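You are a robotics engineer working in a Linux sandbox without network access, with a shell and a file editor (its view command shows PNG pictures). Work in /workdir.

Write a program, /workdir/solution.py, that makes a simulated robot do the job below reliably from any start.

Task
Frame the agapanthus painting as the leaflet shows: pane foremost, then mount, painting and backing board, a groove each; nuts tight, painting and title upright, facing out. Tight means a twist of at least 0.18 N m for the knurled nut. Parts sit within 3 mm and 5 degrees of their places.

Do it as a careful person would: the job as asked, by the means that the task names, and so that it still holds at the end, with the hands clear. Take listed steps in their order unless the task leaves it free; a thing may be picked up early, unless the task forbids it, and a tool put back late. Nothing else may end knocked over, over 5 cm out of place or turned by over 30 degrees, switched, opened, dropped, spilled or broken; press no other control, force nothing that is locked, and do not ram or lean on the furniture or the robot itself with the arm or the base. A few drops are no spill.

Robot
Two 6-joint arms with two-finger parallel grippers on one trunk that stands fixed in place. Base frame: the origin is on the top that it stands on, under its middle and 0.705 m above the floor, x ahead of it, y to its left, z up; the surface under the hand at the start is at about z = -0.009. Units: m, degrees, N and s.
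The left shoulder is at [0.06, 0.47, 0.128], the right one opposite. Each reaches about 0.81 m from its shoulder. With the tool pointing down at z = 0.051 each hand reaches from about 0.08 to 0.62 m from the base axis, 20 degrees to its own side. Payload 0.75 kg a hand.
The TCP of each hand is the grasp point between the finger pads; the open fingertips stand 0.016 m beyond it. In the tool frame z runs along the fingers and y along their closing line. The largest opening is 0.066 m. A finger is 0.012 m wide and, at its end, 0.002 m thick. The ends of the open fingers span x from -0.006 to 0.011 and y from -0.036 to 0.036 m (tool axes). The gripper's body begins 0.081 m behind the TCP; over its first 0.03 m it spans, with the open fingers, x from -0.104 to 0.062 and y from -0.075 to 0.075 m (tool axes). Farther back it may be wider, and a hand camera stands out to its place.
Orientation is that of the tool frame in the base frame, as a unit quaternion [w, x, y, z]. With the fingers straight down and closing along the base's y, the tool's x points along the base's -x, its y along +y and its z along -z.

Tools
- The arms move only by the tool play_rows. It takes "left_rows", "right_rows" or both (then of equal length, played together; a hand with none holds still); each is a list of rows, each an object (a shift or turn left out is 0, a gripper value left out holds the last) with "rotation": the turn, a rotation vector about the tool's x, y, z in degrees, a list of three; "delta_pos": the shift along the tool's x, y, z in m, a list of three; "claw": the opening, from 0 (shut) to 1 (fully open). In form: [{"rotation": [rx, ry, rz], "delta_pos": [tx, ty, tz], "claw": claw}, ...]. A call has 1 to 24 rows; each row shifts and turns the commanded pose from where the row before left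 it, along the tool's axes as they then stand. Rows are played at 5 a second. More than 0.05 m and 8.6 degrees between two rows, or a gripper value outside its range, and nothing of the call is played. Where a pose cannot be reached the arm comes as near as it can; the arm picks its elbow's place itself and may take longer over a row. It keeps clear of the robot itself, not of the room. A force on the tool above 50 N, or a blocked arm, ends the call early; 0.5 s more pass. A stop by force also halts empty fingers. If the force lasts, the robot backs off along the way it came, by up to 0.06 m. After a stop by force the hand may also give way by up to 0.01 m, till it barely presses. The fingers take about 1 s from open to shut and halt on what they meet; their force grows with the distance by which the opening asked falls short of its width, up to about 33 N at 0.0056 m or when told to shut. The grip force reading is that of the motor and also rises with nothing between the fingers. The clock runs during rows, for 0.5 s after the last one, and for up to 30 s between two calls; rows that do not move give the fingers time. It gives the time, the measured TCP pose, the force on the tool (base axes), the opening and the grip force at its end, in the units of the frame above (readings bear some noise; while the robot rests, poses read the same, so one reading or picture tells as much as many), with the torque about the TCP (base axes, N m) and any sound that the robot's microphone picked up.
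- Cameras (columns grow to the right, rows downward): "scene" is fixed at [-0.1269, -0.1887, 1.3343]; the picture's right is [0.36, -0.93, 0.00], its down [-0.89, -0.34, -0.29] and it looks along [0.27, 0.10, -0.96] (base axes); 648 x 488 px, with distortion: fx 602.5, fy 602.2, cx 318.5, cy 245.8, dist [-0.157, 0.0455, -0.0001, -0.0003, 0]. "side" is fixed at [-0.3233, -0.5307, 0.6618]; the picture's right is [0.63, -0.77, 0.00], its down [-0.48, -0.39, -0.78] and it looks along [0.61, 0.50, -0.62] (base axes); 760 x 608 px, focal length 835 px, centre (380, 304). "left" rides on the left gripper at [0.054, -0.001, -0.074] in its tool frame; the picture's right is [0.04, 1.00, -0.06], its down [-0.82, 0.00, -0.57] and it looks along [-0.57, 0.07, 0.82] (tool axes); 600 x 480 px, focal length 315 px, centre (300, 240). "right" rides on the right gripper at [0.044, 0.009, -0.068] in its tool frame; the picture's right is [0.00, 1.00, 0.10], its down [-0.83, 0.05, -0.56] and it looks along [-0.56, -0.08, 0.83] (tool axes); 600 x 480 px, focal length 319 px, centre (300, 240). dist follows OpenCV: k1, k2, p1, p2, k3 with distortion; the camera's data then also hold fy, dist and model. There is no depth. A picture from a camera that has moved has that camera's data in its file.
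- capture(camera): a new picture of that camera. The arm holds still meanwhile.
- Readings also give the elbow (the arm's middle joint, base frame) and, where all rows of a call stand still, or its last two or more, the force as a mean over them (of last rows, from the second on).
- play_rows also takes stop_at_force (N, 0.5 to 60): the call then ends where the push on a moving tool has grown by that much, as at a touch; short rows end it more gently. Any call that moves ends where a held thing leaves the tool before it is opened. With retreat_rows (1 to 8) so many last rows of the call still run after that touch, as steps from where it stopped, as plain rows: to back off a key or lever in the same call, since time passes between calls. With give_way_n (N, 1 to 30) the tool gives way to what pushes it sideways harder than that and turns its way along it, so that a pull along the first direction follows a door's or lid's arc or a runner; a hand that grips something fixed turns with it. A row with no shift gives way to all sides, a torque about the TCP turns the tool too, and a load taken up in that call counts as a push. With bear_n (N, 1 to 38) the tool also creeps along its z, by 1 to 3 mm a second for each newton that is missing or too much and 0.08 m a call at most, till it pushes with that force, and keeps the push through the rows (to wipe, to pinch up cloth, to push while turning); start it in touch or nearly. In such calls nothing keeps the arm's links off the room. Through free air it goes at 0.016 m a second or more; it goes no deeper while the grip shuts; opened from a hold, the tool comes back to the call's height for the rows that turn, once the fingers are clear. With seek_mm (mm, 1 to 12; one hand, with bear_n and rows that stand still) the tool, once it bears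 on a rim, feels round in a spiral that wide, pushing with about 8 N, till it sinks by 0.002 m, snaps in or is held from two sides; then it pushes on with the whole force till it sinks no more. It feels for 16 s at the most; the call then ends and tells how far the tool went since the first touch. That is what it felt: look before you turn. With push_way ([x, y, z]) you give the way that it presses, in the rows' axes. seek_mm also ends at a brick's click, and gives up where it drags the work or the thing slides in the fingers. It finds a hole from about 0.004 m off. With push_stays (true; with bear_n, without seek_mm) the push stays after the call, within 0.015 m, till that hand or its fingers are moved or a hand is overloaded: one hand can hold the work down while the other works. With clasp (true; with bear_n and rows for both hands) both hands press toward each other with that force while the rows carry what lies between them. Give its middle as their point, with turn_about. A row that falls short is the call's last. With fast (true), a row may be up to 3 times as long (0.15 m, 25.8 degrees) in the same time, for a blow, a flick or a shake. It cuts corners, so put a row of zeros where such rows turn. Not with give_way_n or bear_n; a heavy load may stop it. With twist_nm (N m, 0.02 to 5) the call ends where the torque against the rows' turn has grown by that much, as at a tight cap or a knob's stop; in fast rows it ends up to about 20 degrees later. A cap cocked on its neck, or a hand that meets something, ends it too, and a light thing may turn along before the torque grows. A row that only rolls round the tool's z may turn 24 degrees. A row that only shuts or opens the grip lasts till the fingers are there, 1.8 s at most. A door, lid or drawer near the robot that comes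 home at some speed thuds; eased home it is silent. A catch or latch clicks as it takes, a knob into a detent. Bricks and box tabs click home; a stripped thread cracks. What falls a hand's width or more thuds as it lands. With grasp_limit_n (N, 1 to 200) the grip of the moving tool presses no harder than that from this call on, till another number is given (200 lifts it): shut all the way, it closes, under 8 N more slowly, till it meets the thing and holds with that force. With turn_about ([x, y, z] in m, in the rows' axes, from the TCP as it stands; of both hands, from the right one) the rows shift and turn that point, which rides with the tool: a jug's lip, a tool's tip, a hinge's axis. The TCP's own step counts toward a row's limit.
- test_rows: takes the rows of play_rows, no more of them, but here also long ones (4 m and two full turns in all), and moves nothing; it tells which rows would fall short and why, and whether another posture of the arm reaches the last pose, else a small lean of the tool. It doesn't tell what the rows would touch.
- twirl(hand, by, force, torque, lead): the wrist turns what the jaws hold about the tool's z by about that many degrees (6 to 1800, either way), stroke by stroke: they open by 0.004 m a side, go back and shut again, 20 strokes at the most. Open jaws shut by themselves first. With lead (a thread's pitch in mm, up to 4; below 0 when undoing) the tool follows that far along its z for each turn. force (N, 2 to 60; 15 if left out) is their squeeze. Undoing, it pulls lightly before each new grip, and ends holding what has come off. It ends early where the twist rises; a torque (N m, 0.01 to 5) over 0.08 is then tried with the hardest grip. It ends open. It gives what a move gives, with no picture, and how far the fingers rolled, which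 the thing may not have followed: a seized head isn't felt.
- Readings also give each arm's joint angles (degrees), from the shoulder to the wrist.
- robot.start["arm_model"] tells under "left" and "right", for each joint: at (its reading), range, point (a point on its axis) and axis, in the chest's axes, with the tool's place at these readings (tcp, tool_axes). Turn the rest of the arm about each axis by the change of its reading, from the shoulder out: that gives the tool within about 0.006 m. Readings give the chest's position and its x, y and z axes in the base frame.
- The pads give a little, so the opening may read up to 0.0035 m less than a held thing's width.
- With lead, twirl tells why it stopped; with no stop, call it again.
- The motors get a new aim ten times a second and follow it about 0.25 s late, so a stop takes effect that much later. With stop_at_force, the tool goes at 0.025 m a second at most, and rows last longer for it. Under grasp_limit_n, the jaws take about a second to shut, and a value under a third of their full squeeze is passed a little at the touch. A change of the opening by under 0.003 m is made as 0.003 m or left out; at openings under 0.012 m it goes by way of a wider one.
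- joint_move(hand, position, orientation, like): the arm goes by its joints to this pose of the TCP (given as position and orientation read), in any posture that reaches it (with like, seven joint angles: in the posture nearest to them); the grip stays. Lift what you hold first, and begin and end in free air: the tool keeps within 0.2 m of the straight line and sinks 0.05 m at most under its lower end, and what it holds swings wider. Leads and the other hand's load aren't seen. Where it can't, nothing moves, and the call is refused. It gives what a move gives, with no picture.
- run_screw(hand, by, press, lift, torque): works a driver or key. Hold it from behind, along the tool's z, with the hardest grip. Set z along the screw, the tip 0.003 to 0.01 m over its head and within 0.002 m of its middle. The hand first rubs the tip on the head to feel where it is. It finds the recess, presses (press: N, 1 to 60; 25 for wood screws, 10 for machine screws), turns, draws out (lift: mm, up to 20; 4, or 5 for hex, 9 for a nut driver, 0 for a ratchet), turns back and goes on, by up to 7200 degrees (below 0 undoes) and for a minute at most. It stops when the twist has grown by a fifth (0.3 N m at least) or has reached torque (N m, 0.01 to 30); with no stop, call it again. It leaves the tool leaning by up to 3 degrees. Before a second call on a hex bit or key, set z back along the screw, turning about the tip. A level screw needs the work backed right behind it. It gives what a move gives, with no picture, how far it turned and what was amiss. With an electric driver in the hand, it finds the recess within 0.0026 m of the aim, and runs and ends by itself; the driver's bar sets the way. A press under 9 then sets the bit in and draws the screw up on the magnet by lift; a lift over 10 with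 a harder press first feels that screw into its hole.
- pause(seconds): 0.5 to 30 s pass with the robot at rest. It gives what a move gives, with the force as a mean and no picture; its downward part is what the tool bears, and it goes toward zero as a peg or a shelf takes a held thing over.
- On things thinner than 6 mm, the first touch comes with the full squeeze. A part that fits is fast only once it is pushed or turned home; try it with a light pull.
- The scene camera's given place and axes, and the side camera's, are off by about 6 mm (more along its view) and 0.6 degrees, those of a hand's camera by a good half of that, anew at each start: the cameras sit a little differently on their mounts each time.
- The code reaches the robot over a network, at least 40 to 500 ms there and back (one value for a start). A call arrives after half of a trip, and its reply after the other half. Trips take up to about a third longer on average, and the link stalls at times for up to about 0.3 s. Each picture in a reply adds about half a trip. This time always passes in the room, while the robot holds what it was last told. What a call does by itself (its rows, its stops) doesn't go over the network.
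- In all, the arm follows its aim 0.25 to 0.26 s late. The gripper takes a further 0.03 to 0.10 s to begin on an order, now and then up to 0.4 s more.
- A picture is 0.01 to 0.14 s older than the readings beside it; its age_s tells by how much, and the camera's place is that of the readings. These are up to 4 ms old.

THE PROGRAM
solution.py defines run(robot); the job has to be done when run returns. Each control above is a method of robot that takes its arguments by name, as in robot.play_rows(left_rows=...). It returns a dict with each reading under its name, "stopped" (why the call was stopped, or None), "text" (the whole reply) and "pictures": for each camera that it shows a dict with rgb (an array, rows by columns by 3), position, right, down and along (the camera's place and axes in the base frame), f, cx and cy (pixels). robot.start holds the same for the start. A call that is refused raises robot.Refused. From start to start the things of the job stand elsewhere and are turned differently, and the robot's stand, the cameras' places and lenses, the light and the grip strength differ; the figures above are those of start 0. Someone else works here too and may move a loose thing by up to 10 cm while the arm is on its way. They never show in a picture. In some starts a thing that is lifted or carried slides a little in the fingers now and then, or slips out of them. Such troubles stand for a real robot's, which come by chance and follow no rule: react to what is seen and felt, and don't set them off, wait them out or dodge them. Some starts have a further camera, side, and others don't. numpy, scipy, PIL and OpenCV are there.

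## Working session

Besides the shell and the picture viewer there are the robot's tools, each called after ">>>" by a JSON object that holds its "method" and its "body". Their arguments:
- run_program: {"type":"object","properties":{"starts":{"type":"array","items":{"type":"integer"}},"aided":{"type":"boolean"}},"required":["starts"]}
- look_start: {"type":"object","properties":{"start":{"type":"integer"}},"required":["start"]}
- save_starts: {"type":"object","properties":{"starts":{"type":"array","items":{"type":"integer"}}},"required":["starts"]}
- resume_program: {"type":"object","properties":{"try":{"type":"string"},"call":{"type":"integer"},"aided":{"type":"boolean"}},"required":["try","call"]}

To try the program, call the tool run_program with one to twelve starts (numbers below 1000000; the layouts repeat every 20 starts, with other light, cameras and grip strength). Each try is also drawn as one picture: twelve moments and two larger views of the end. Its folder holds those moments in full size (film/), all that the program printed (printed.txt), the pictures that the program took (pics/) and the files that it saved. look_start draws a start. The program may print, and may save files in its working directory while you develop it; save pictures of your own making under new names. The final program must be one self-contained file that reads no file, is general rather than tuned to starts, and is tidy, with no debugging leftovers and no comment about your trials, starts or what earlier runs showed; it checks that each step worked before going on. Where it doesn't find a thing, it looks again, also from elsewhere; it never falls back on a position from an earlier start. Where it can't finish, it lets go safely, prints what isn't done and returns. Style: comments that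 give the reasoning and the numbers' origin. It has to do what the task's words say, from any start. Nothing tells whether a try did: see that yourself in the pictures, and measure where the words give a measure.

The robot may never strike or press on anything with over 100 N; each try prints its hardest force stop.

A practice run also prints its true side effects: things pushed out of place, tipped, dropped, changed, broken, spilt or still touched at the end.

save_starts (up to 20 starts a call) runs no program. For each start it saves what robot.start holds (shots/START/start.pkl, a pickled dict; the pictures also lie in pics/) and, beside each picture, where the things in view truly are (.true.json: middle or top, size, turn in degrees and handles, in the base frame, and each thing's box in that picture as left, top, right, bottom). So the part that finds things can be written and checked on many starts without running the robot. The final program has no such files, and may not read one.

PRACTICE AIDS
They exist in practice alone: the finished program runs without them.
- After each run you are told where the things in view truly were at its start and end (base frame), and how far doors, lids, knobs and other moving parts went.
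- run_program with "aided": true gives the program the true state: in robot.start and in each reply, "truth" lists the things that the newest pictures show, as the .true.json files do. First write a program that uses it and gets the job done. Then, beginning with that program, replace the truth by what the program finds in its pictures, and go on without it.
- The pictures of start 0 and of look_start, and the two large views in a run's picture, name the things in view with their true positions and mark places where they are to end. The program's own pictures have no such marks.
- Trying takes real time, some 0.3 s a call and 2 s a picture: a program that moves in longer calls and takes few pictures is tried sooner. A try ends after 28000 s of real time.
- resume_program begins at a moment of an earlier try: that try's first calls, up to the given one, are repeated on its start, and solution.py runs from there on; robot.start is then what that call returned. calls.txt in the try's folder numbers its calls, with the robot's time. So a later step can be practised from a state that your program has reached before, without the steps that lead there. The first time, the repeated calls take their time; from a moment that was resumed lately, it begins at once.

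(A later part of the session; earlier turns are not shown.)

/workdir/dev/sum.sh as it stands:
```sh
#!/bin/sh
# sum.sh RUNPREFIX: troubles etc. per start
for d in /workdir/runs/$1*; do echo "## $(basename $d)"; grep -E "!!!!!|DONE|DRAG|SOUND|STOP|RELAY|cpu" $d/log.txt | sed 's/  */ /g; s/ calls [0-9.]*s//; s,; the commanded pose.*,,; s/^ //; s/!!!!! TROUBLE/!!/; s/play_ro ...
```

>>> {"method": "run_program", "body": {"starts": [161,162,164,166,167,169,172,175,178,179,191,196], "aided": true}}

```text
start 161: the program ran to its end; ended at 1526 s after 834 calls; force stops 0; side effects: none; picture: runs/042_start161/film.png
truly, at the start (base frame, m): standing frame middle [0.402, 0.023, 0.085], turned -90.0 degrees; acrylic pane middle [0.377, 0.239, 0.059], turned -97.0 degrees; blue window mount middle [0.325, -0.221, 0.059], turned -97.0 degrees; agapanthus painting middle [0.469, 0.228, 0.059], turned -97.0 degrees; backing board middle [0.408, -0.231, 0.059], turned -97.0 degrees; top rail middle [0.248, 0.023, 0.006], turned -22.0 degrees; title plate middle [0.247, -0.212, 0.013], turned -97.0 degrees; knurled nut middle [0.501, 0.323, 0.006], turned 174.0 degrees; knurled nut middle [0.505, -0.078, 0.006], turned 153.0 degrees; framing leaflet middle [0.693, 0.052, 0.132], turned -101.0 degrees
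truly, at the end (base frame, m): standing frame middle [0.37, 0.03, 0.085], turned -102.0 degrees; acrylic pane middle [0.363, 0.032, 0.089], turned -102.0 degrees; blue window mount middle [0.369, 0.031, 0.089], turned -102.0 degrees; agapanthus painting middle [0.376, 0.029, 0.089], turned -102.0 degrees; backing board middle [0.383, 0.028, 0.089], turned -102.0 degrees; top rail middle [0.373, 0.029, 0.152], turned -102.0 degrees; title plate middle [0.34, 0.036, 0.024], turned -102.0 degrees; knurled nut middle [0.389, 0.109, 0.172], turned -155.0 degrees; knurled nut middle [0.356, -0.049, 0.172], turned -151.0 degrees
The painting is framed.

start 162: the program ran to its end; ended at 1541 s after 853 calls; force stops 0; side effects: none; picture: runs/042_start162/film.png
truly, at the start (base frame, m): standing frame middle [0.404, 0.057, 0.071], turned -72.0 degrees; acrylic pane middle [0.326, 0.335, 0.049], turned -89.0 degrees; blue window mount middle [0.336, -0.171, 0.049], turned -89.0 degrees; agapanthus painting middle [0.414, 0.337, 0.049], turned -89.0 degrees; backing board middle [0.424, -0.169, 0.049], turned -89.0 degrees; top rail middle [0.248, 0.158, 0.002], turned -76.0 degrees; title plate middle [0.267, -0.172, 0.009], turned -89.0 degrees; knurled nut middle [0.123, 0.036, 0.002], turned 10.0 degrees; knurled nut middle [0.184, 0.02, 0.002], turned 15.0 degrees; framing leaflet middle [0.638, 0.189, 0.136], turned -102.0 degrees
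truly, at the end (base frame, m): standing frame middle [0.367, 0.042, 0.071], turned -87.0 degrees; acrylic pane middle [0.36, 0.042, 0.075], turned -87.0 degrees; blue window mount middle [0.367, 0.041, 0.075], turned -87.0 degrees; agapanthus painting middle [0.373, 0.042, 0.075], turned -87.0 degrees; backing board middle [0.38, 0.042, 0.075], turned -87.0 degrees; top rail middle [0.37, 0.042, 0.13], turned -87.0 degrees; title plate middle [0.336, 0.04, 0.019], turned -87.0 degrees; knurled nut middle [0.366, 0.123, 0.147], turned -38.0 degrees; knurled nut middle [0.373, -0.039, 0.147], turned -25.0 degrees
The painting is framed.

start 164: the program ran to its end; ended at 1680 s after 858 calls; force stops 0; side effects: none; picture: runs/042_start164/film.png
truly, at the start (base frame, m): standing frame middle [0.452, 0.136, 0.077], turned -78.0 degrees; acrylic pane middle [0.332, 0.369, 0.054], turned -85.0 degrees; blue window mount middle [0.372, -0.099, 0.054], turned -85.0 degrees; agapanthus painting middle [0.429, 0.377, 0.054], turned -85.0 degrees; backing board middle [0.463, -0.092, 0.054], turned -85.0 degrees; top rail middle [0.121, 0.118, 0.007], turned 86.0 degrees; title plate middle [0.298, -0.105, 0.014], turned -85.0 degrees; knurled nut middle [0.248, 0.421, 0.007], turned -101.0 degrees; knurled nut middle [0.594, -0.111, 0.007], turned 42.0 degrees; framing leaflet middle [0.676, 0.24, 0.132], turned -79.0 degrees
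truly, at the end (base frame, m): standing frame middle [0.288, 0.109, 0.077], turned -76.0 degrees; acrylic pane middle [0.28, 0.107, 0.081], turned -76.0 degrees; blue window mount middle [0.288, 0.109, 0.081], turned -76.0 degrees; agapanthus painting middle [0.295, 0.11, 0.081], turned -76.0 degrees; backing board middle [0.302, 0.112, 0.081], turned -76.0 degrees; top rail middle [0.291, 0.109, 0.136], turned 103.0 degrees; title plate middle [0.256, 0.101, 0.024], turned -77.0 degrees; knurled nut middle [0.271, 0.193, 0.153], turned 118.0 degrees; knurled nut middle [0.311, 0.027, 0.153], turned -27.0 degrees
The painting is framed.

start 166: the program ran to its end; ended at 1645 s after 856 calls; force stops 0; side effects: none; picture: runs/042_start166/film.png
truly, at the start (base frame, m): standing frame middle [0.189, 0.148, 0.072], turned -180.0 degrees; acrylic pane middle [0.267, 0.303, 0.05], turned -90.0 degrees; blue window mount middle [0.26, -0.17, 0.05], turned -90.0 degrees; agapanthus painting middle [0.35, 0.302, 0.05], turned -90.0 degrees; backing board middle [0.348, -0.171, 0.05], turned -90.0 degrees; top rail middle [0.27, 0.004, 0.004], turned 21.0 degrees; title plate middle [0.201, -0.17, 0.01], turned -90.0 degrees; knurled nut middle [0.12, -0.024, 0.004], turned -35.0 degrees; knurled nut middle [0.109, -0.245, 0.004], turned 60.0 degrees; framing leaflet middle [0.548, 0.055, 0.128], turned -80.0 degrees
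truly, at the end (base frame, m): standing frame middle [0.242, 0.041, 0.072], turned -118.0 degrees; acrylic pane middle [0.235, 0.044, 0.076], turned -118.0 degrees; blue window mount middle [0.241, 0.041, 0.076], turned -118.0 degrees; agapanthus painting middle [0.247, 0.038, 0.076], turned -118.0 degrees; backing board middle [0.253, 0.035, 0.076], turned 62.0 degrees; top rail middle [0.245, 0.038, 0.131], turned 62.0 degrees; title plate middle [0.215, 0.054, 0.02], turned -117.0 degrees; knurled nut middle [0.282, 0.111, 0.148], turned -127.0 degrees; knurled nut middle [0.207, -0.032, 0.148], turned -80.0 degrees
The painting is framed.

start 167: the program ran to its end; ended at 1457 s after 743 calls; force stops 0; side effects: none; picture: runs/042_start167/film.png
truly, at the start (base frame, m): standing frame middle [0.367, 0.034, 0.062], turned 66.0 degrees; acrylic pane middle [0.308, 0.255, 0.042], turned -92.0 degrees; blue window mount middle [0.297, -0.178, 0.042], turned -92.0 degrees; agapanthus painting middle [0.4, 0.252, 0.042], turned -92.0 degrees; backing board middle [0.382, -0.18, 0.042], turned -92.0 degrees; top rail middle [0.202, 0.088, -0.001], turned 56.0 degrees; title plate middle [0.232, -0.176, 0.006], turned -92.0 degrees; knurled nut middle [0.43, 0.164, -0.001], turned -18.0 degrees; knurled nut middle [0.212, -0.117, -0.001], turned -2.0 degrees; framing leaflet middle [0.641, 0.039, 0.114], turned -90.0 degrees
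truly, at the end (base frame, m): standing frame middle [0.325, 0.047, 0.062], turned 41.0 degrees; acrylic pane middle [0.33, 0.041, 0.065], turned 41.0 degrees; blue window mount middle [0.325, 0.045, 0.065], turned 41.0 degrees; agapanthus painting middle [0.321, 0.051, 0.065], turned 41.0 degrees; backing board middle [0.317, 0.056, 0.065], turned 41.0 degrees; top rail middle [0.323, 0.048, 0.115], turned -139.0 degrees; title plate middle [0.232, -0.176, 0.006], turned -92.0 degrees; knurled nut middle [0.263, -0.004, 0.136], turned 169.0 degrees; knurled nut middle [0.383, 0.102, 0.131], turned -116.0 degrees
second nut: the left arm does not come to where it is sent
second nut: the second nut cannot be made out over its place
second nut: the left arm was stopped on its way: stopped in row 13 (left hand): the held thing left the tool; the commanded pose is now the measured one
second nut: the frame is not seen where it was
second nut: no hand can bring the second nut to its place
second nut: no hand can bring the second nut to its place
second nut: no hand can bring the second nut to its place
second nut: no hand can bring the second nut to its place
second nut: no hand can bring the second nut to its place
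Stopped: the second nut could not be fitted
Not done: second nut, title

start 169: the program ran to its end; ended at 1500 s after 868 calls; force stops 0; side effects: none; picture: runs/042_start169/film.png
truly, at the start (base frame, m): standing frame middle [0.351, 0.026, 0.079], turned -96.0 degrees; acrylic pane middle [0.303, 0.276, 0.055], turned -87.0 degrees; blue window mount middle [0.329, -0.207, 0.055], turned -87.0 degrees; agapanthus painting middle [0.393, 0.28, 0.055], turned -87.0 degrees; backing board middle [0.416, -0.203, 0.055], turned -87.0 degrees; top rail middle [0.216, 0.055, 0.005], turned 53.0 degrees; title plate middle [0.257, -0.21, 0.012], turned -87.0 degrees; knurled nut middle [0.451, 0.284, 0.005], turned 162.0 degrees; knurled nut middle [0.193, -0.282, 0.005], turned -141.0 degrees
truly, at the end (base frame, m): standing frame middle [0.352, 0.021, 0.079], turned -95.0 degrees; acrylic pane middle [0.344, 0.021, 0.083], turned -95.0 degrees; blue window mount middle [0.351, 0.021, 0.083], turned -95.0 degrees; agapanthus painting middle [0.358, 0.021, 0.083], turned -95.0 degrees; backing board middle [0.365, 0.019, 0.083], turned -95.0 degrees; top rail middle [0.355, 0.021, 0.141], turned 85.0 degrees; title plate middle [0.32, 0.023, 0.022], turned -95.0 degrees; knurled nut middle [0.362, 0.103, 0.16], turned 27.0 degrees; knurled nut middle [0.347, -0.062, 0.16], turned 105.0 degrees
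The painting is framed.

start 172: the program ran to its end; ended at 1520 s after 915 calls; force stops 0; side effects: none; picture: runs/042_start172/film.png
truly, at the start (base frame, m): standing frame middle [0.342, 0.033, 0.065], turned -92.0 degrees; acrylic pane middle [0.248, 0.237, 0.044], turned -96.0 degrees; blue window mount middle [0.206, -0.18, 0.044], turned -96.0 degrees; agapanthus painting middle [0.332, 0.228, 0.044], turned -96.0 degrees; backing board middle [0.291, -0.189, 0.044], turned -96.0 degrees; top rail middle [0.099, 0.155, 0.0], turned 69.0 degrees; title plate middle [0.148, -0.175, 0.007], turned -96.0 degrees; knurled nut middle [0.145, -0.046, 0.0], turned -85.0 degrees; knurled nut middle [0.216, 0.08, 0.0], turned -100.0 degrees; framing leaflet middle [0.507, -0.097, 0.105], turned -86.0 degrees
truly, at the end (base frame, m): standing frame middle [0.34, 0.037, 0.065], turned -92.0 degrees; acrylic pane middle [0.332, 0.037, 0.069], turned -92.0 degrees; blue window mount middle [0.339, 0.038, 0.069], turned -91.0 degrees; agapanthus painting middle [0.346, 0.037, 0.069], turned -91.0 degrees; backing board middle [0.352, 0.037, 0.069], turned -92.0 degrees; top rail middle [0.343, 0.037, 0.12], turned 88.0 degrees; title plate middle [0.31, 0.038, 0.016], turned -91.0 degrees; knurled nut middle [0.345, 0.116, 0.137], turned -84.0 degrees; knurled nut middle [0.34, -0.041, 0.137], turned 151.0 degrees
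second nut: the second nut is not seen as it was
The painting is framed.

start 175: the program ran to its end; ended at 1406 s after 788 calls; force stops 0; side effects: none; picture: runs/042_start175/film.png
truly, at the start (base frame, m): standing frame middle [0.389, 0.117, 0.069], turned -112.0 degrees; acrylic pane middle [0.261, 0.369, 0.047], turned -94.0 degrees; blue window mount middle [0.226, -0.121, 0.047], turned -94.0 degrees; agapanthus painting middle [0.356, 0.362, 0.047], turned -94.0 degrees; backing board middle [0.315, -0.127, 0.047], turned -94.0 degrees; top rail middle [0.181, 0.085, 0.001], turned 96.0 degrees; title plate middle [0.155, -0.115, 0.007], turned -94.0 degrees; knurled nut middle [0.241, 0.187, 0.001], turned -178.0 degrees; knurled nut middle [0.117, 0.204, 0.001], turned 94.0 degrees; framing leaflet middle [0.601, 0.083, 0.124], turned -102.0 degrees
truly, at the end (base frame, m): standing frame middle [0.369, 0.097, 0.069], turned -91.0 degrees; acrylic pane middle [0.361, 0.097, 0.073], turned -91.0 degrees; blue window mount middle [0.368, 0.097, 0.073], turned -91.0 degrees; agapanthus painting middle [0.375, 0.097, 0.073], turned -91.0 degrees; backing board middle [0.382, 0.097, 0.073], turned 89.0 degrees; top rail middle [0.372, 0.097, 0.127], turned 89.0 degrees; title plate middle [0.337, 0.096, 0.017], turned -90.0 degrees; knurled nut middle [0.373, 0.179, 0.144], turned -124.0 degrees; knurled nut middle [0.371, 0.014, 0.144], turned -147.0 degrees
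backing board: the backing board sits too far askew in the fingers
The painting is framed.

start 178: the program ran to its end; ended at 1336 s after 754 calls; force stops 0; side effects: none; picture: runs/042_start178/film.png
truly, at the start (base frame, m): standing frame middle [0.423, 0.111, 0.067], turned -107.0 degrees; acrylic pane middle [0.333, 0.321, 0.045], turned -92.0 degrees; blue window mount middle [0.32, -0.169, 0.045], turned -92.0 degrees; agapanthus painting middle [0.426, 0.318, 0.045], turned -92.0 degrees; backing board middle [0.406, -0.171, 0.045], turned -92.0 degrees; top rail middle [0.308, 0.089, 0.0], turned -95.0 degrees; title plate middle [0.255, -0.167, 0.006], turned -92.0 degrees; knurled nut middle [0.257, 0.162, 0.0], turned -68.0 degrees; knurled nut middle [0.273, -0.032, 0.0], turned 102.0 degrees; framing leaflet middle [0.646, 0.13, 0.112], turned -90.0 degrees
truly, at the end (base frame, m): standing frame middle [0.348, 0.063, 0.067], turned -92.0 degrees; acrylic pane middle [0.34, 0.064, 0.07], turned -92.0 degrees; blue window mount middle [0.347, 0.064, 0.07], turned -92.0 degrees; agapanthus painting middle [0.354, 0.063, 0.07], turned -92.0 degrees; backing board middle [0.361, 0.063, 0.07], turned -92.0 degrees; top rail middle [0.351, 0.064, 0.123], turned -92.0 degrees; title plate middle [0.316, 0.063, 0.016], turned -92.0 degrees; knurled nut middle [0.348, -0.018, 0.14], turned 2.0 degrees; knurled nut middle [0.353, 0.144, 0.14], turned -180.0 degrees
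The painting is framed.

start 179: the program ran to its end; ended at 1425 s after 842 calls; force stops 0; side effects: none; picture: runs/042_start179/film.png
truly, at the start (base frame, m): standing frame middle [0.411, 0.086, 0.075], turned -121.0 degrees; acrylic pane middle [0.28, 0.351, 0.052], turned -84.0 degrees; blue window mount middle [0.339, -0.151, 0.052], turned -84.0 degrees; agapanthus painting middle [0.376, 0.362, 0.052], turned -84.0 degrees; backing board middle [0.429, -0.141, 0.052], turned -84.0 degrees; top rail middle [0.171, -0.073, 0.005], turned -118.0 degrees; title plate middle [0.271, -0.159, 0.012], turned -84.0 degrees; knurled nut middle [0.485, 0.444, 0.005], turned 15.0 degrees; knurled nut middle [0.246, 0.063, 0.005], turned 124.0 degrees; framing leaflet middle [0.643, 0.151, 0.139], turned -88.0 degrees
truly, at the end (base frame, m): standing frame middle [0.377, 0.087, 0.075], turned -91.0 degrees; acrylic pane middle [0.369, 0.088, 0.079], turned -91.0 degrees; blue window mount middle [0.376, 0.087, 0.079], turned -91.0 degrees; agapanthus painting middle [0.383, 0.086, 0.079], turned -91.0 degrees; backing board middle [0.391, 0.087, 0.079], turned -91.0 degrees; top rail middle [0.38, 0.087, 0.134], turned -91.0 degrees; title plate middle [0.344, 0.087, 0.022], turned -91.0 degrees; knurled nut middle [0.38, 0.172, 0.152], turned -9.0 degrees; knurled nut middle [0.378, 0.003, 0.152], turned 97.0 degrees
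The painting is framed.

start 191: the program ran to its end; ended at 1394 s after 723 calls; force stops 0; side effects: none; picture: runs/042_start191/film.png
truly, at the start (base frame, m): standing frame middle [0.42, 0.03, 0.084], turned -85.0 degrees; acrylic pane middle [0.419, -0.191, 0.059], turned -85.0 degrees; blue window mount middle [0.334, -0.199, 0.06], turned -85.0 degrees; agapanthus painting middle [0.377, 0.294, 0.059], turned -85.0 degrees; backing board middle [0.288, 0.286, 0.059], turned -85.0 degrees; top rail middle [0.171, 0.018, 0.008], turned -161.0 degrees; title plate middle [0.265, -0.205, 0.015], turned -85.0 degrees; knurled nut middle [0.232, 0.139, 0.008], turned -132.0 degrees; knurled nut middle [0.176, -0.294, 0.008], turned -117.0 degrees; framing leaflet middle [0.623, 0.082, 0.134], turned -90.0 degrees
truly, at the end (base frame, m): standing frame middle [0.384, 0.032, 0.084], turned -104.0 degrees; acrylic pane middle [0.376, 0.034, 0.088], turned -104.0 degrees; blue window mount middle [0.383, 0.032, 0.088], turned -104.0 degrees; agapanthus painting middle [0.39, 0.031, 0.088], turned -104.0 degrees; backing board middle [0.397, 0.029, 0.088], turned -104.0 degrees; top rail middle [0.386, 0.032, 0.149], turned -104.0 degrees; title plate middle [0.352, 0.039, 0.026], turned -104.0 degrees; knurled nut middle [0.406, 0.112, 0.168], turned -7.0 degrees; knurled nut middle [0.366, -0.049, 0.168], turned 64.0 degrees
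The painting is framed.

start 196: the program ran to its end; ended at 856 s after 407 calls; force stops 0; side effects: frame glass is still touched; picture: runs/042_start196/film.png
truly, at the start (base frame, m): standing frame middle [0.329, 0.043, 0.065], turned -93.0 degrees; acrylic pane middle [0.284, 0.261, 0.044], turned -96.0 degrees; blue window mount middle [0.237, -0.171, 0.044], turned -96.0 degrees; agapanthus painting middle [0.377, 0.251, 0.044], turned -96.0 degrees; backing board middle [0.323, -0.181, 0.044], turned -96.0 degrees; top rail middle [0.158, 0.14, -0.001], turned -91.0 degrees; title plate middle [0.179, -0.165, 0.006], turned -96.0 degrees; knurled nut middle [0.415, 0.099, -0.001], turned 45.0 degrees; knurled nut middle [0.242, 0.072, -0.001], turned -23.0 degrees; framing leaflet middle [0.532, 0.033, 0.111], turned -96.0 degrees
truly, at the end (base frame, m): standing frame middle [0.329, 0.043, 0.065], turned -93.0 degrees; acrylic pane middle [0.293, 0.286, 0.108], turned -95.0 degrees; blue window mount middle [0.237, -0.171, 0.044], turned -96.0 degrees; agapanthus painting middle [0.377, 0.251, 0.044], turned -96.0 degrees; backing board middle [0.323, -0.181, 0.044], turned -96.0 degrees; top rail middle [0.158, 0.14, -0.001], turned -91.0 degrees; title plate middle [0.179, -0.165, 0.006], turned -96.0 degrees; knurled nut middle [0.415, 0.099, -0.001], turned 45.0 degrees; knurled nut middle [0.242, 0.072, -0.001], turned -23.0 degrees; framing leaflet middle [0.532, 0.033, 0.111], turned -96.0 degrees
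pane: the pane cannot be made out over its place
pane: the pane sticks on its way down
pane: the pane cannot be made out over its place
pane: the pane cannot be made out over its place
pane: the pane cannot be made out over its place
pane: the pane cannot be made out over its place
pane: the pane cannot be made out over its place
Stopped: the pane could not be fitted
the pane cannot be made out over its place
the pane cannot be made out over its place
the pane cannot be made out over its place
Not done: pane, mount, painting, backing board, rail, first nut, second nut, title
```

```bash
cd /workdir && sh dev/sum.sh 042 | cut -c1-220; python3 dev/judge.py 042 2>&1 | cut -c1-220
```

```text
## 042_start161
pane:0.4@82 moun:0.6@131 pain:0.7@184 back:0.9@237 rail:1.1@284 
  506  STOP in row 4 (left hand): the torque grew by the amount asked
seco:0.3@524 
  548  DRAG left (403 36 -90) to (371 36 -101) got (369 36 -101)
firs:0.3@780 titl:1.2@827 
  834  cpu 82
## 042_start162
pane:0.6@80 moun:0.6@121 pain:0.8@164 
  191  DRAG left (400 57 -72) to (370 47 -83) got (372 49 -82)
back:0.9@248 rail:0.7@292 
  319  DRAG left (373 49 -82) to (357 43 -83) got (358 43 -82)
firs:0.8@585 seco:0.1@808 titl:0.9@847 
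  853  cpu 104
## 042_start164
pane:0.6@92 moun:1.0@165 pain:0.5@207 
  235  DRAG left (456 137 -78) to (302 113 -77) got (301 112 -76)
back:0.5@313 rail:1.1@364 firs:0.8@597 seco:0.9@804 titl:0.4@850 
  858  cpu 112
## 042_start166
pane:0.7@79 moun:0.8@130 pain:0.5@174 back:0.6@225 rail:0.8@265 firs:1.1@498 seco:0.8@764 
  788  DRAG left (182 154 -180) to (240 40 -116) got (239 41 -117)
titl:0.8@849 
  856  cpu 131
## 042_start167
pane:0.5@90 moun:1.0@197 pain:0.6@264 back:0.3@331 rail:0.9@377 firs:0.5@590 
  671  !! the left arm does not come to where it is sent
  700  !! the second nut cannot be made out over its place
  704  second nut left ease 1.00 tilt 26 RELAY (87 226 149) -> (0)
  707  STOP in row 13 (left hand): the held thing left the tool
  707  !! the left arm was stopped on its way: stopped in row 13 (left hand): the held thing left the tool
  738  !! the frame is not seen where it was
  739  !! no hand can bring the second nut to its place
  740  !! no hand can bring the second nut to its place
  741  !! no hand can bring the second nut to its place
  742  !! no hand can bring the second nut to its place
  743  !! no hand can bring the second nut to its place
  743  cpu 222
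## 042_start169
pane:0.6@96 moun:0.8@157 pain:0.5@202 back:0.7@268 rail:0.7@312 firs:0.9@561 seco:0.3@822 titl:0.6@861 
  868  cpu 87
## 042_start172
pane:0.6@80 moun:0.8@121 pain:0.6@164 back:0.2@239 rail:1.1@282 firs:0.2@571 
  582  !! the second nut is not seen as it was
seco:0.3@824 titl:0.5@908 
  915  cpu 106
## 042_start175
pane:0.7@77 moun:0.9@129 pain:0.8@170 
  201  !! the backing board sits too far askew in the fingers
  205  backing board left ease 1.00 tilt 30 RELAY (354 363 86) -> (0)
back:0.8@276 rail:0.4@321 firs:0.2@514 seco:0.8@688 
  711  DRAG left (390 114 -114) to (381 99 -87) got (371 94 -91)
titl:0.6@781 
  788  cpu 131
## 042_start178
pane:0.8@77 moun:0.9@133 pain:0.6@185 
  212  DRAG left (425 116 -107) to (416 58 -108) got (415 56 -108)
back:0.3@252 rail:0.9@297 
  324  DRAG left (415 56 -108) to (352 60 -91) got (348 59 -92)
firs:0.3@498 seco:0.8@704 titl:0.7@748 
  754  cpu 101
## 042_start179
pane:0.7@82 moun:0.5@133 pain:0.2@178 back:0.2@224 rail:0.9@268 firs:0.1@494 
  518  DRAG left (404 78 -120) to (386 88 -123) got (385 88 -123)
seco:0.6@772 
  796  DRAG left (379 88 -127) to (378 86 -91) got (379 86 -91)
titl:0.8@836 
  842  cpu 101
## 042_start191
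pane:0.5@79 moun:0.5@129 pain:0.6@173 back:0.8@224 rail:0.6@264 firs:0.1@438 
  461  DRAG left (419 58 -87) to (379 37 -104) got (380 37 -102)
seco:0.3@678 titl:0.3@716 
  723  cpu 87
## 042_start196
  90  !! the pane cannot be made out over its place
  170  !! the pane sticks on its way down
  200  !! the pane cannot be made out over its place
  230  !! the pane cannot be made out over its place
  260  !! the pane cannot be made out over its place
  290  !! the pane cannot be made out over its place
  320  !! the pane cannot be made out over its place
  324  pane left ease 1.00 tilt 58 RELAY (288 259 -97) -> (0)
  353  pane left ease 1.00 tilt 58 RELAY (288 259 -97) -> (0)
  382  pane left ease 1.00 tilt 59 RELAY (288 260 -97) -> (0)
  407  cpu 121
_start161 pane 0.9 moun 1.1 pain 0.7 back 1.1 rail 0.7 titl 0.7 nut- 0.6 nut+ 0.7
_start162 pane 0.8 moun 1.3 pain 0.3 back 0.7 rail 1.1 titl 1.1 nut- 1.0 nut+ 1.1
_start164 pane 0.1 moun 0.9 pain 1.0 back 0.9 rail 0.8 titl 0.7 nut- 1.2 nut+ 0.7
_start166 pane 0.6 moun 0.5 pain 0.3 back 0.3 rail 2.2 titl 1.9 nut+ 1.2 nut- 0.7
_start167 pane 0.7 moun 1.6 pain 0.8 back 1.0 rail 1.0 titl 229.7/Y-133 nut- 5.5 nut+ 1.2
_start169 pane 0.8 moun 0.3 pain 0.6 back 0.9 rail 0.5 titl 1.1 nut- 0.7 nut+ 0.5
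_start172 pane 0.6 moun 1.0 pain 0.3 back 0.6 rail 0.5 titl 1.3 nut- 0.9 nut+ 0.9
_start175 pane 0.2 moun 0.1 pain 0.1 back 0.2 rail 0.6 titl 1.7 nut+ 0.9 nut- 0.7
_start178 pane 1.2 moun 1.3 pain 0.9 back 1.0 rail 1.2 titl 1.3 nut- 0.4 nut+ 0.4
_start179 pane 0.9 moun 0.1 pain 0.9 back 0.6 rail 0.4 titl 0.9 nut- 1.4 nut+ 1.2
_start191 pane 0.6 moun 0.5 pain 0.7 back 0.6 rail 1.1 titl 1.4 nut- 0.8 nut+ 0.7
_start196 pane 246.5/T20 moun 234.0 pain 214.0/T3/Y-2 back 225.5/T3 rail 233.2 titl 241.0/Y-2
```

```bash
cd /workdir && cat dev/lg.sh; grep -v "settle\|travel" runs/042_start196/log.txt | sed 's/([0-9]* calls.*//' | cut -c1-150 | sed -n 8,75p
```

```text
#!/bin/sh
# lg.sh RUN FROM TO [exclude] [names to keep in look lines]
awk -v a=$2 -v b=$3 -v k="${5:-.}" '$1>=a && $1<=b { if ($3=="look") { s=$1" look "$4; for(i=5;i<NF;i+=2) if ($i ~ k) s=s" "$i" "$(i+1); print s } else { $2=""; print } }' /workdir/runs/$1/log.txt | grep -Ev "${4:-travel}" | sed 's/  */ /g; s/\[ /[/g; s/ calls [0-9.]*s//; s/-> True//; s/-0\. /0 /g; s/\. / /g; s/ *\] */] /g' | sed "s,; the commanded pose.*,,; s,play_rows stopped ,,; s, -> (, (,; s,-> [-0-9.]* (1),," | cut -c1-150
  6    15 find second nut 1.0 -> True 
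  9    26 look l lrck 87 rail 99 fram 95 firs 99 pain 92 pane 93
 12    33 look r rrck 83 fram 88 hold 71 moun 80 back 95 titl 92
 18    51 look l fram 92 lrck 93 rail 99 seco 99 firs 99 pain 96
 22    60 look l lrck 92 fram 75 rrck 90 rail 90 firs 99 seco 99 hold 99 pain 95 pane 89
 25    67 look l fram 87 lrck 72 rail 99 rrck 89 seco 99 firs 99 pain 99 pane 93
 32    91 look r fram 92 rrck 82 rail 91 lrck 82 firs 94 seco 99 back 97 pain 50 moun 93
 36   103 look r fram 87 rrck 93 firs 99 hold 99 moun 85 back 99 titl 99
 40   115 look r fram 87 rrck 89 lrck 66 rail 97 firs 99 seco 81 back 90 moun 93 pain 92
 40   115 ===== pane
 44   123 look s fram 92 lrck 93 rrck 87 rail 96 hold 96 seco 99 firs 99 moun 99 pain 99 back 79 pane 77
 44   123 __init__ PLAN pane left ease 1.00 tilt 24  ->  
 47   130 look l lrck 92 rail 99 fram 99 pain 99 pane 99
 49   132 look l lrck 95 rail 99 fram 92 pain 90 pane 79
 53   140 take w 2.0 ->  
 54   140 look s fram 92 rrck 90 lrck 96 rail 96 hold 96 seco 99 firs 99 moun 99 back 74 pain 99 pane 81
 62   162 look lr fram 85 rrck 88 lrck 93 rail 96 hold 93 seco 95 firs 75 moun 72 back 73 pain 99 titl 80 pane 59
 67   172 look lr fram 82 lrck 96 rail 97 rrck 85 seco 96 firs 88 hold 83 pain 78 back 95 pane 65
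 67   172 measure [-1.7  0.  36.4 -1.7  1.4 37.1] d 0.35 in [-0.9  0.1 -1.1 -0.3  1.5  0.2] ->  
 69   178 nod 10 [-0.7 -1.4  8.1 -0.7 -1.6  9.3] -> 9.429 
 74   182 look lr fram 79 lrck 94 rail 94 rrck 92 seco 99 firs 79 pain 69 back 99 pane 61
 78   187 look lr fram 78 lrck 75 rrck 76 rail 96 firs 75 seco 99 back 90 pain 66 moun 96 pane 60
 83   200 look lr fram 83 lrck 90 rrck 93 firs 86 rail 90 seco 99 pane 55
 87   205 look lr fram 83 lrck 88 rrck 93 firs 86 rail 90 seco 99 pane 53
 89   210 measure [0.4 0.2 1.8 0.3 0.4 5.1] d 0.24 in [-0.3 -0.3 -0.8 -0.4  0.8  0.2] TROUBLE the pane cannot be made out over its place
 90   212 !!!!! TROUBLE the pane cannot be made out over its place
 90   212 ===== pane
 94   223 look s fram 92 lrck 91 rrck 90 rail 99 hold 96 seco 99 moun 99 back 74 pain 99 pane 24
 94   223 __init__ PLAN pane left ease 1.00 tilt 25  ->  
 95   223 look s fram 92 lrck 88 rrck 90 rail 99 hold 96 seco 99 moun 99 back 74 pain 99 pane 57
102   237 look lr fram 87 lrck 94 rrck 83 rail 95 seco 99 firs 73 hold 87 back 82 pain 61 pane 67
106   246 look lr fram 87 lrck 88 rail 97 rrck 90 seco 99 firs 91 hold 87 pain 67 pane 70
106   246 measure [-2.8 -0.3 38.  -2.9 -0.2 44.1] d 0.28 in [ 0.2  0.2  0.9  0.   0.5 -0.1] ->  
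107   249 nod 10 [-0.7 -0.4 13.7 -0.7 -0.6 14.5] -> 15.292 
127   273 look lr fram 86 lrck 85 rail 96 rrck 99 seco 99 firs 88 pain 71 pane 59
131   280 look lr fram 82 lrck 91 rail 96 rrck 93 seco 99 firs 78 pain 73 back 99 pane 53
136   292 look lr fram 86 rail 83 lrck 83 rrck 92 seco 99 firs 81 pain 74 pane 53
140   296 look lr fram 86 lrck 88 rail 83 rrck 86 seco 99 firs 81 pain 74 pane 65
140   296 measure [-11.4   0.6   7.2 -12.3   0.8  -9. ] d 0.53 in [-12.1   0.3  -3.    0.2   6.6  -0.1] ->  
148   310 nod -5 [ 2.6  0.5 -1.3  2.6  0.6 -1.8] -> -1.689 
149   311 nod -7 [ 5.   0.4 -3.7  5.   0.  -4.5] -> -4.435 
150   312 nod -9 [ 6.5  0.2 -5.6  6.5 -0.4 -6.8] -> -6.692 
152   312 look lr fram 87 lrck 91 rail 80 rrck 80 firs 88 seco 99 hold 99 pain 74 moun 81 pane 65
156   317 look lr fram 84 lrck 89 rail 79 rrck 81 firs 83 seco 99 hold 99 pain 90 moun 89 pane 62
160   322 look lr fram 86 lrck 89 rail 78 rrck 80 firs 83 seco 99 hold 99 pain 82 moun 84 pane 64
160   322 measure [  0.   -0.1  -3.1  -0.7  -0.  -17.4] d 0.25 in [-19.6   0.5  -5.9   0.5  11.6   0.2] ->  
163   326 look lr fram 84 lrck 86 rail 76 rrck 77 hold 93 firs 88 seco 99 moun 94 pain 41 titl 90 pane 55
166   330 look lr fram 82 lrck 84 rail 79 rrck 77 hold 99 firs 78 seco 99 moun 81 titl 91 pane 37
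169   334 look lr fram 82 rail 79 lrck 85 rrck 84 hold 99 firs 99 seco 99 moun 94 titl 91 pane 36
170   339 !!!!! TROUBLE the pane sticks on its way down
170   339 ===== pane
175   355 look s fram 85 lrck 90 rrck 91 rail 99 hold 96 seco 99 moun 85 back 74 pain 99 pane 30
175   355 __init__ PLAN pane left ease 1.00 tilt 38  ->  
176   355 look s fram 88 lrck 89 rrck 92 rail 96 hold 96 seco 99 moun 96 back 79 pain 99 pane 30
183   369 look lr fram 88 rrck 80 lrck 91 rail 96 hold 62 firs 74 seco 99 back 83 moun 99 pain 74 pane 47
188   379 look lr fram 86 lrck 89 rrck 82 rail 96 hold 62 firs 99 seco 99 moun 99 back 90 pain 71 pane 38
192   385 look lr fram 88 lrck 72 rrck 83 rail 96 hold 67 seco 99 pain 84 moun 97 back 81 pane 51
197   397 look lr fram 89 lrck 86 rail 79 rrck 82 firs 99 seco 99 hold 86 pain 99 back 90 moun 95 pane 48
199   402 measure [-1.6  0.9 36.1 -1.9  0.6 44.3] d 2.05 in [ 0.1  0.  -0.1  0.  -0.  -0. ] TROUBLE the pane cannot be made out over its place
200   403 !!!!! TROUBLE the pane cannot be made out over its place
200   403 ===== pane
205   419 look s fram 90 lrck 88 rrck 91 rail 99 hold 92 seco 99 moun 87 back 74 pain 99 pane 24
205   419 __init__ PLAN pane left ease 1.00 tilt 38  ->  
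206   419 look s fram 89 lrck 88 rrck 91 rail 99 hold 96 seco 99 moun 89 back 69 pain 99 pane 74
213   434 look lr fram 90 rrck 81 lrck 83 rail 99 hold 67 firs 94 seco 99 back 87 moun 94 pain 61 pane 45
218   443 look lr fram 88 lrck 77 rrck 83 rail 97 hold 67 seco 99 firs 99 moun 94 back 90 pain 71 pane 47
222   450 look lr fram 90 lrck 72 rrck 86 rail 97 hold 67 seco 99 moun 95 pain 80 back 90 pane 49
227   463 look lr fram 88 lrck 79 rrck 88 rail 80 firs 99 seco 99 hold 99 pain 91 back 90 moun 94 pane 44
```

```bash
cd /workdir && cat dev/o.py dev/tz.py; ls runs/042_start196 | head -50 | tr '\n' ' '
```

```text
"""offline: at(run,n) -> bench in the state before look n, with robot giving that picture"""
import pickle,glob,sys,time,os,json,functools
os.chdir('/tmp')
exec(''.join(open(f).read() for f in sorted(glob.glob('/workdir/src/[a-z]_*.py'))))
_h=open('/workdir/dev/hook.py').read(); exec(_h[_h.index('def overlay'):_h.index('_look=')])
os.chdir('/workdir')
np.set_printoptions(precision=2,suppress=True,linewidth=200); cv2.setNumThreads(1)
def folder(d): return sorted(glob.glob(f'/workdir/runs/{d}'))[-1]
@functools.lru_cache(2)
def load(d,name='rec'):
    f=open(folder(d)+f'/{name}.pkl','rb'); L=[]
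    while True:
        try: L.append(pickle.load(f))
        except Exception: return L
class Off:
    class Refused(Exception): pass
    def __init__(s,start): s.start=s.now=start
    def capture(s,camera): return s.now.get(camera,s.now)
S0=pickle.load(open('/workdir/shots/0/start.pkl','rb'))
def looks(d): return [(n,c) for n,c,_ in load(d,'states')]
def at(d,n):
    b=Bench(Off(S0)); n,c,st=[s for s in load(d,'states') if s[0]==n][0]; undump(b,st); c=(c,) if isinstance(c,str) else c; b.robot.now={r[1]['camera']:r[2] for r in load(d)[n:n+2][::-1] if r[0]=='capture'}; return b,c
def grid(ims,cols,out='/workdir/v/m.png'):
    h=max(i.shape[0] for i in ims); w=max(i.shape[1] for i in ims)
    ims=[np.pad(i,((0,h-i.shape[0]),(0,w-i.shape[1]),(0,0))) for i in ims]
    while len(ims)%cols: ims.append(ims[0]*0)
    cv2.imwrite(out,np.vstack([np.hstack(ims[i:i+cols]) for i in range(0,len(ims),cols)]))
def fits(p): return ' '.join('%s %d'%(short(t),q*99) for t,q in p.fits.items() if q is not None)
def mmdeg(T): return to_vector(T)/spread(1,1)
def ck(d,n=None):
    fs=sorted(glob.glob(folder(d)+'/ck*.pkl'),key=lambda f:int(f.split('ck')[-1][:-4]))
    f=fs[-1] if n is None else folder(d)+'/ck%d.pkl'%n
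    b=Bench(Off(S0)); undump(b,pickle.load(open(f,'rb'))); return b
exec(open('/workdir/dev/o.py').read())
def crop(b,L,p,t,W=440,H=260,half=.04,hue=False):
    v=carry(inv(p.camera.pose()),t.middle()); c=p.project(v); k=W/(2*half/v[2]*p.focal[0])
    e=p.project(carry(p.view(t),[[-.02,0,.01],[.02,0,.01]])); u=(e[1]-e[0])/norm(e[1]-e[0]); A=k*np.array([u,[-u[1],u[0]]]); M=np.c_[A,np.array([W,H])/2-A@c]
    src=p.rgb[:,:,::-1]
    if hue: h=(np.log(p.rgb+12.)@TO_YELLOWNESS.T)[...,0]; src=np.dstack([np.clip(3*h+60,0,255).astype('u1')]*3)
    im=cv2.warpAffine(src,M,(W,H),flags=cv2.INTER_CUBIC); im=(255*(im/255.)**0.7).astype(np.uint8)
    m=Marks(p,t,b.known())
    for u,g,s in zip(m.pixels,m.tangents,m.spans):
        a,c=[tuple(((M@np.r_[u+e*g*s*.15,1])*16).astype(int).tolist()) for e in(1,-1)]
        cv2.line(im,a,c,(0,0,255),1,cv2.LINE_AA,4)
    cv2.putText(im,'%s z%.0f'%(L.fits.get(t) and round(L.fits[t],2),v[2]/MM),(5,15),0,.5,(255,255,0))
    return im
if __name__=='__main__':
    ims=[]
    for a in sys.argv[2:]:
        d,n=a.split(':'); b,c=at(d,int(n)); L=b.look(*c)
        ims+=[crop(b,L,p,b.things[sys.argv[1]],hue=h) for p in L.pictures for h in (0,1)]
    grid(ims,4)
calls.txt ck170.pkl ck200.pkl ck230.pkl ck260.pkl ck290.pkl ck40.pkl ck90.pkl film film.png log.txt o006.jpg o009.jpg o012.jpg o018.jpg o022.jpg o025.jpg o032.jpg o036.jpg o040.jpg o044.jpg o047.jpg o049.jpg o054.jpg o062.jpg o067.jpg o074.jpg o078.jpg o083.jpg o087.jpg o094.jpg o095.jpg o102.jpg o106.jpg o127.jpg o131.jpg o136.jpg o140.jpg o152.jpg o156.jpg o160.jpg o163.jpg o166.jpg o169.jpg o175.jpg o176.jpg o183.jpg o188.jpg o192.jpg o197.jpg 
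```

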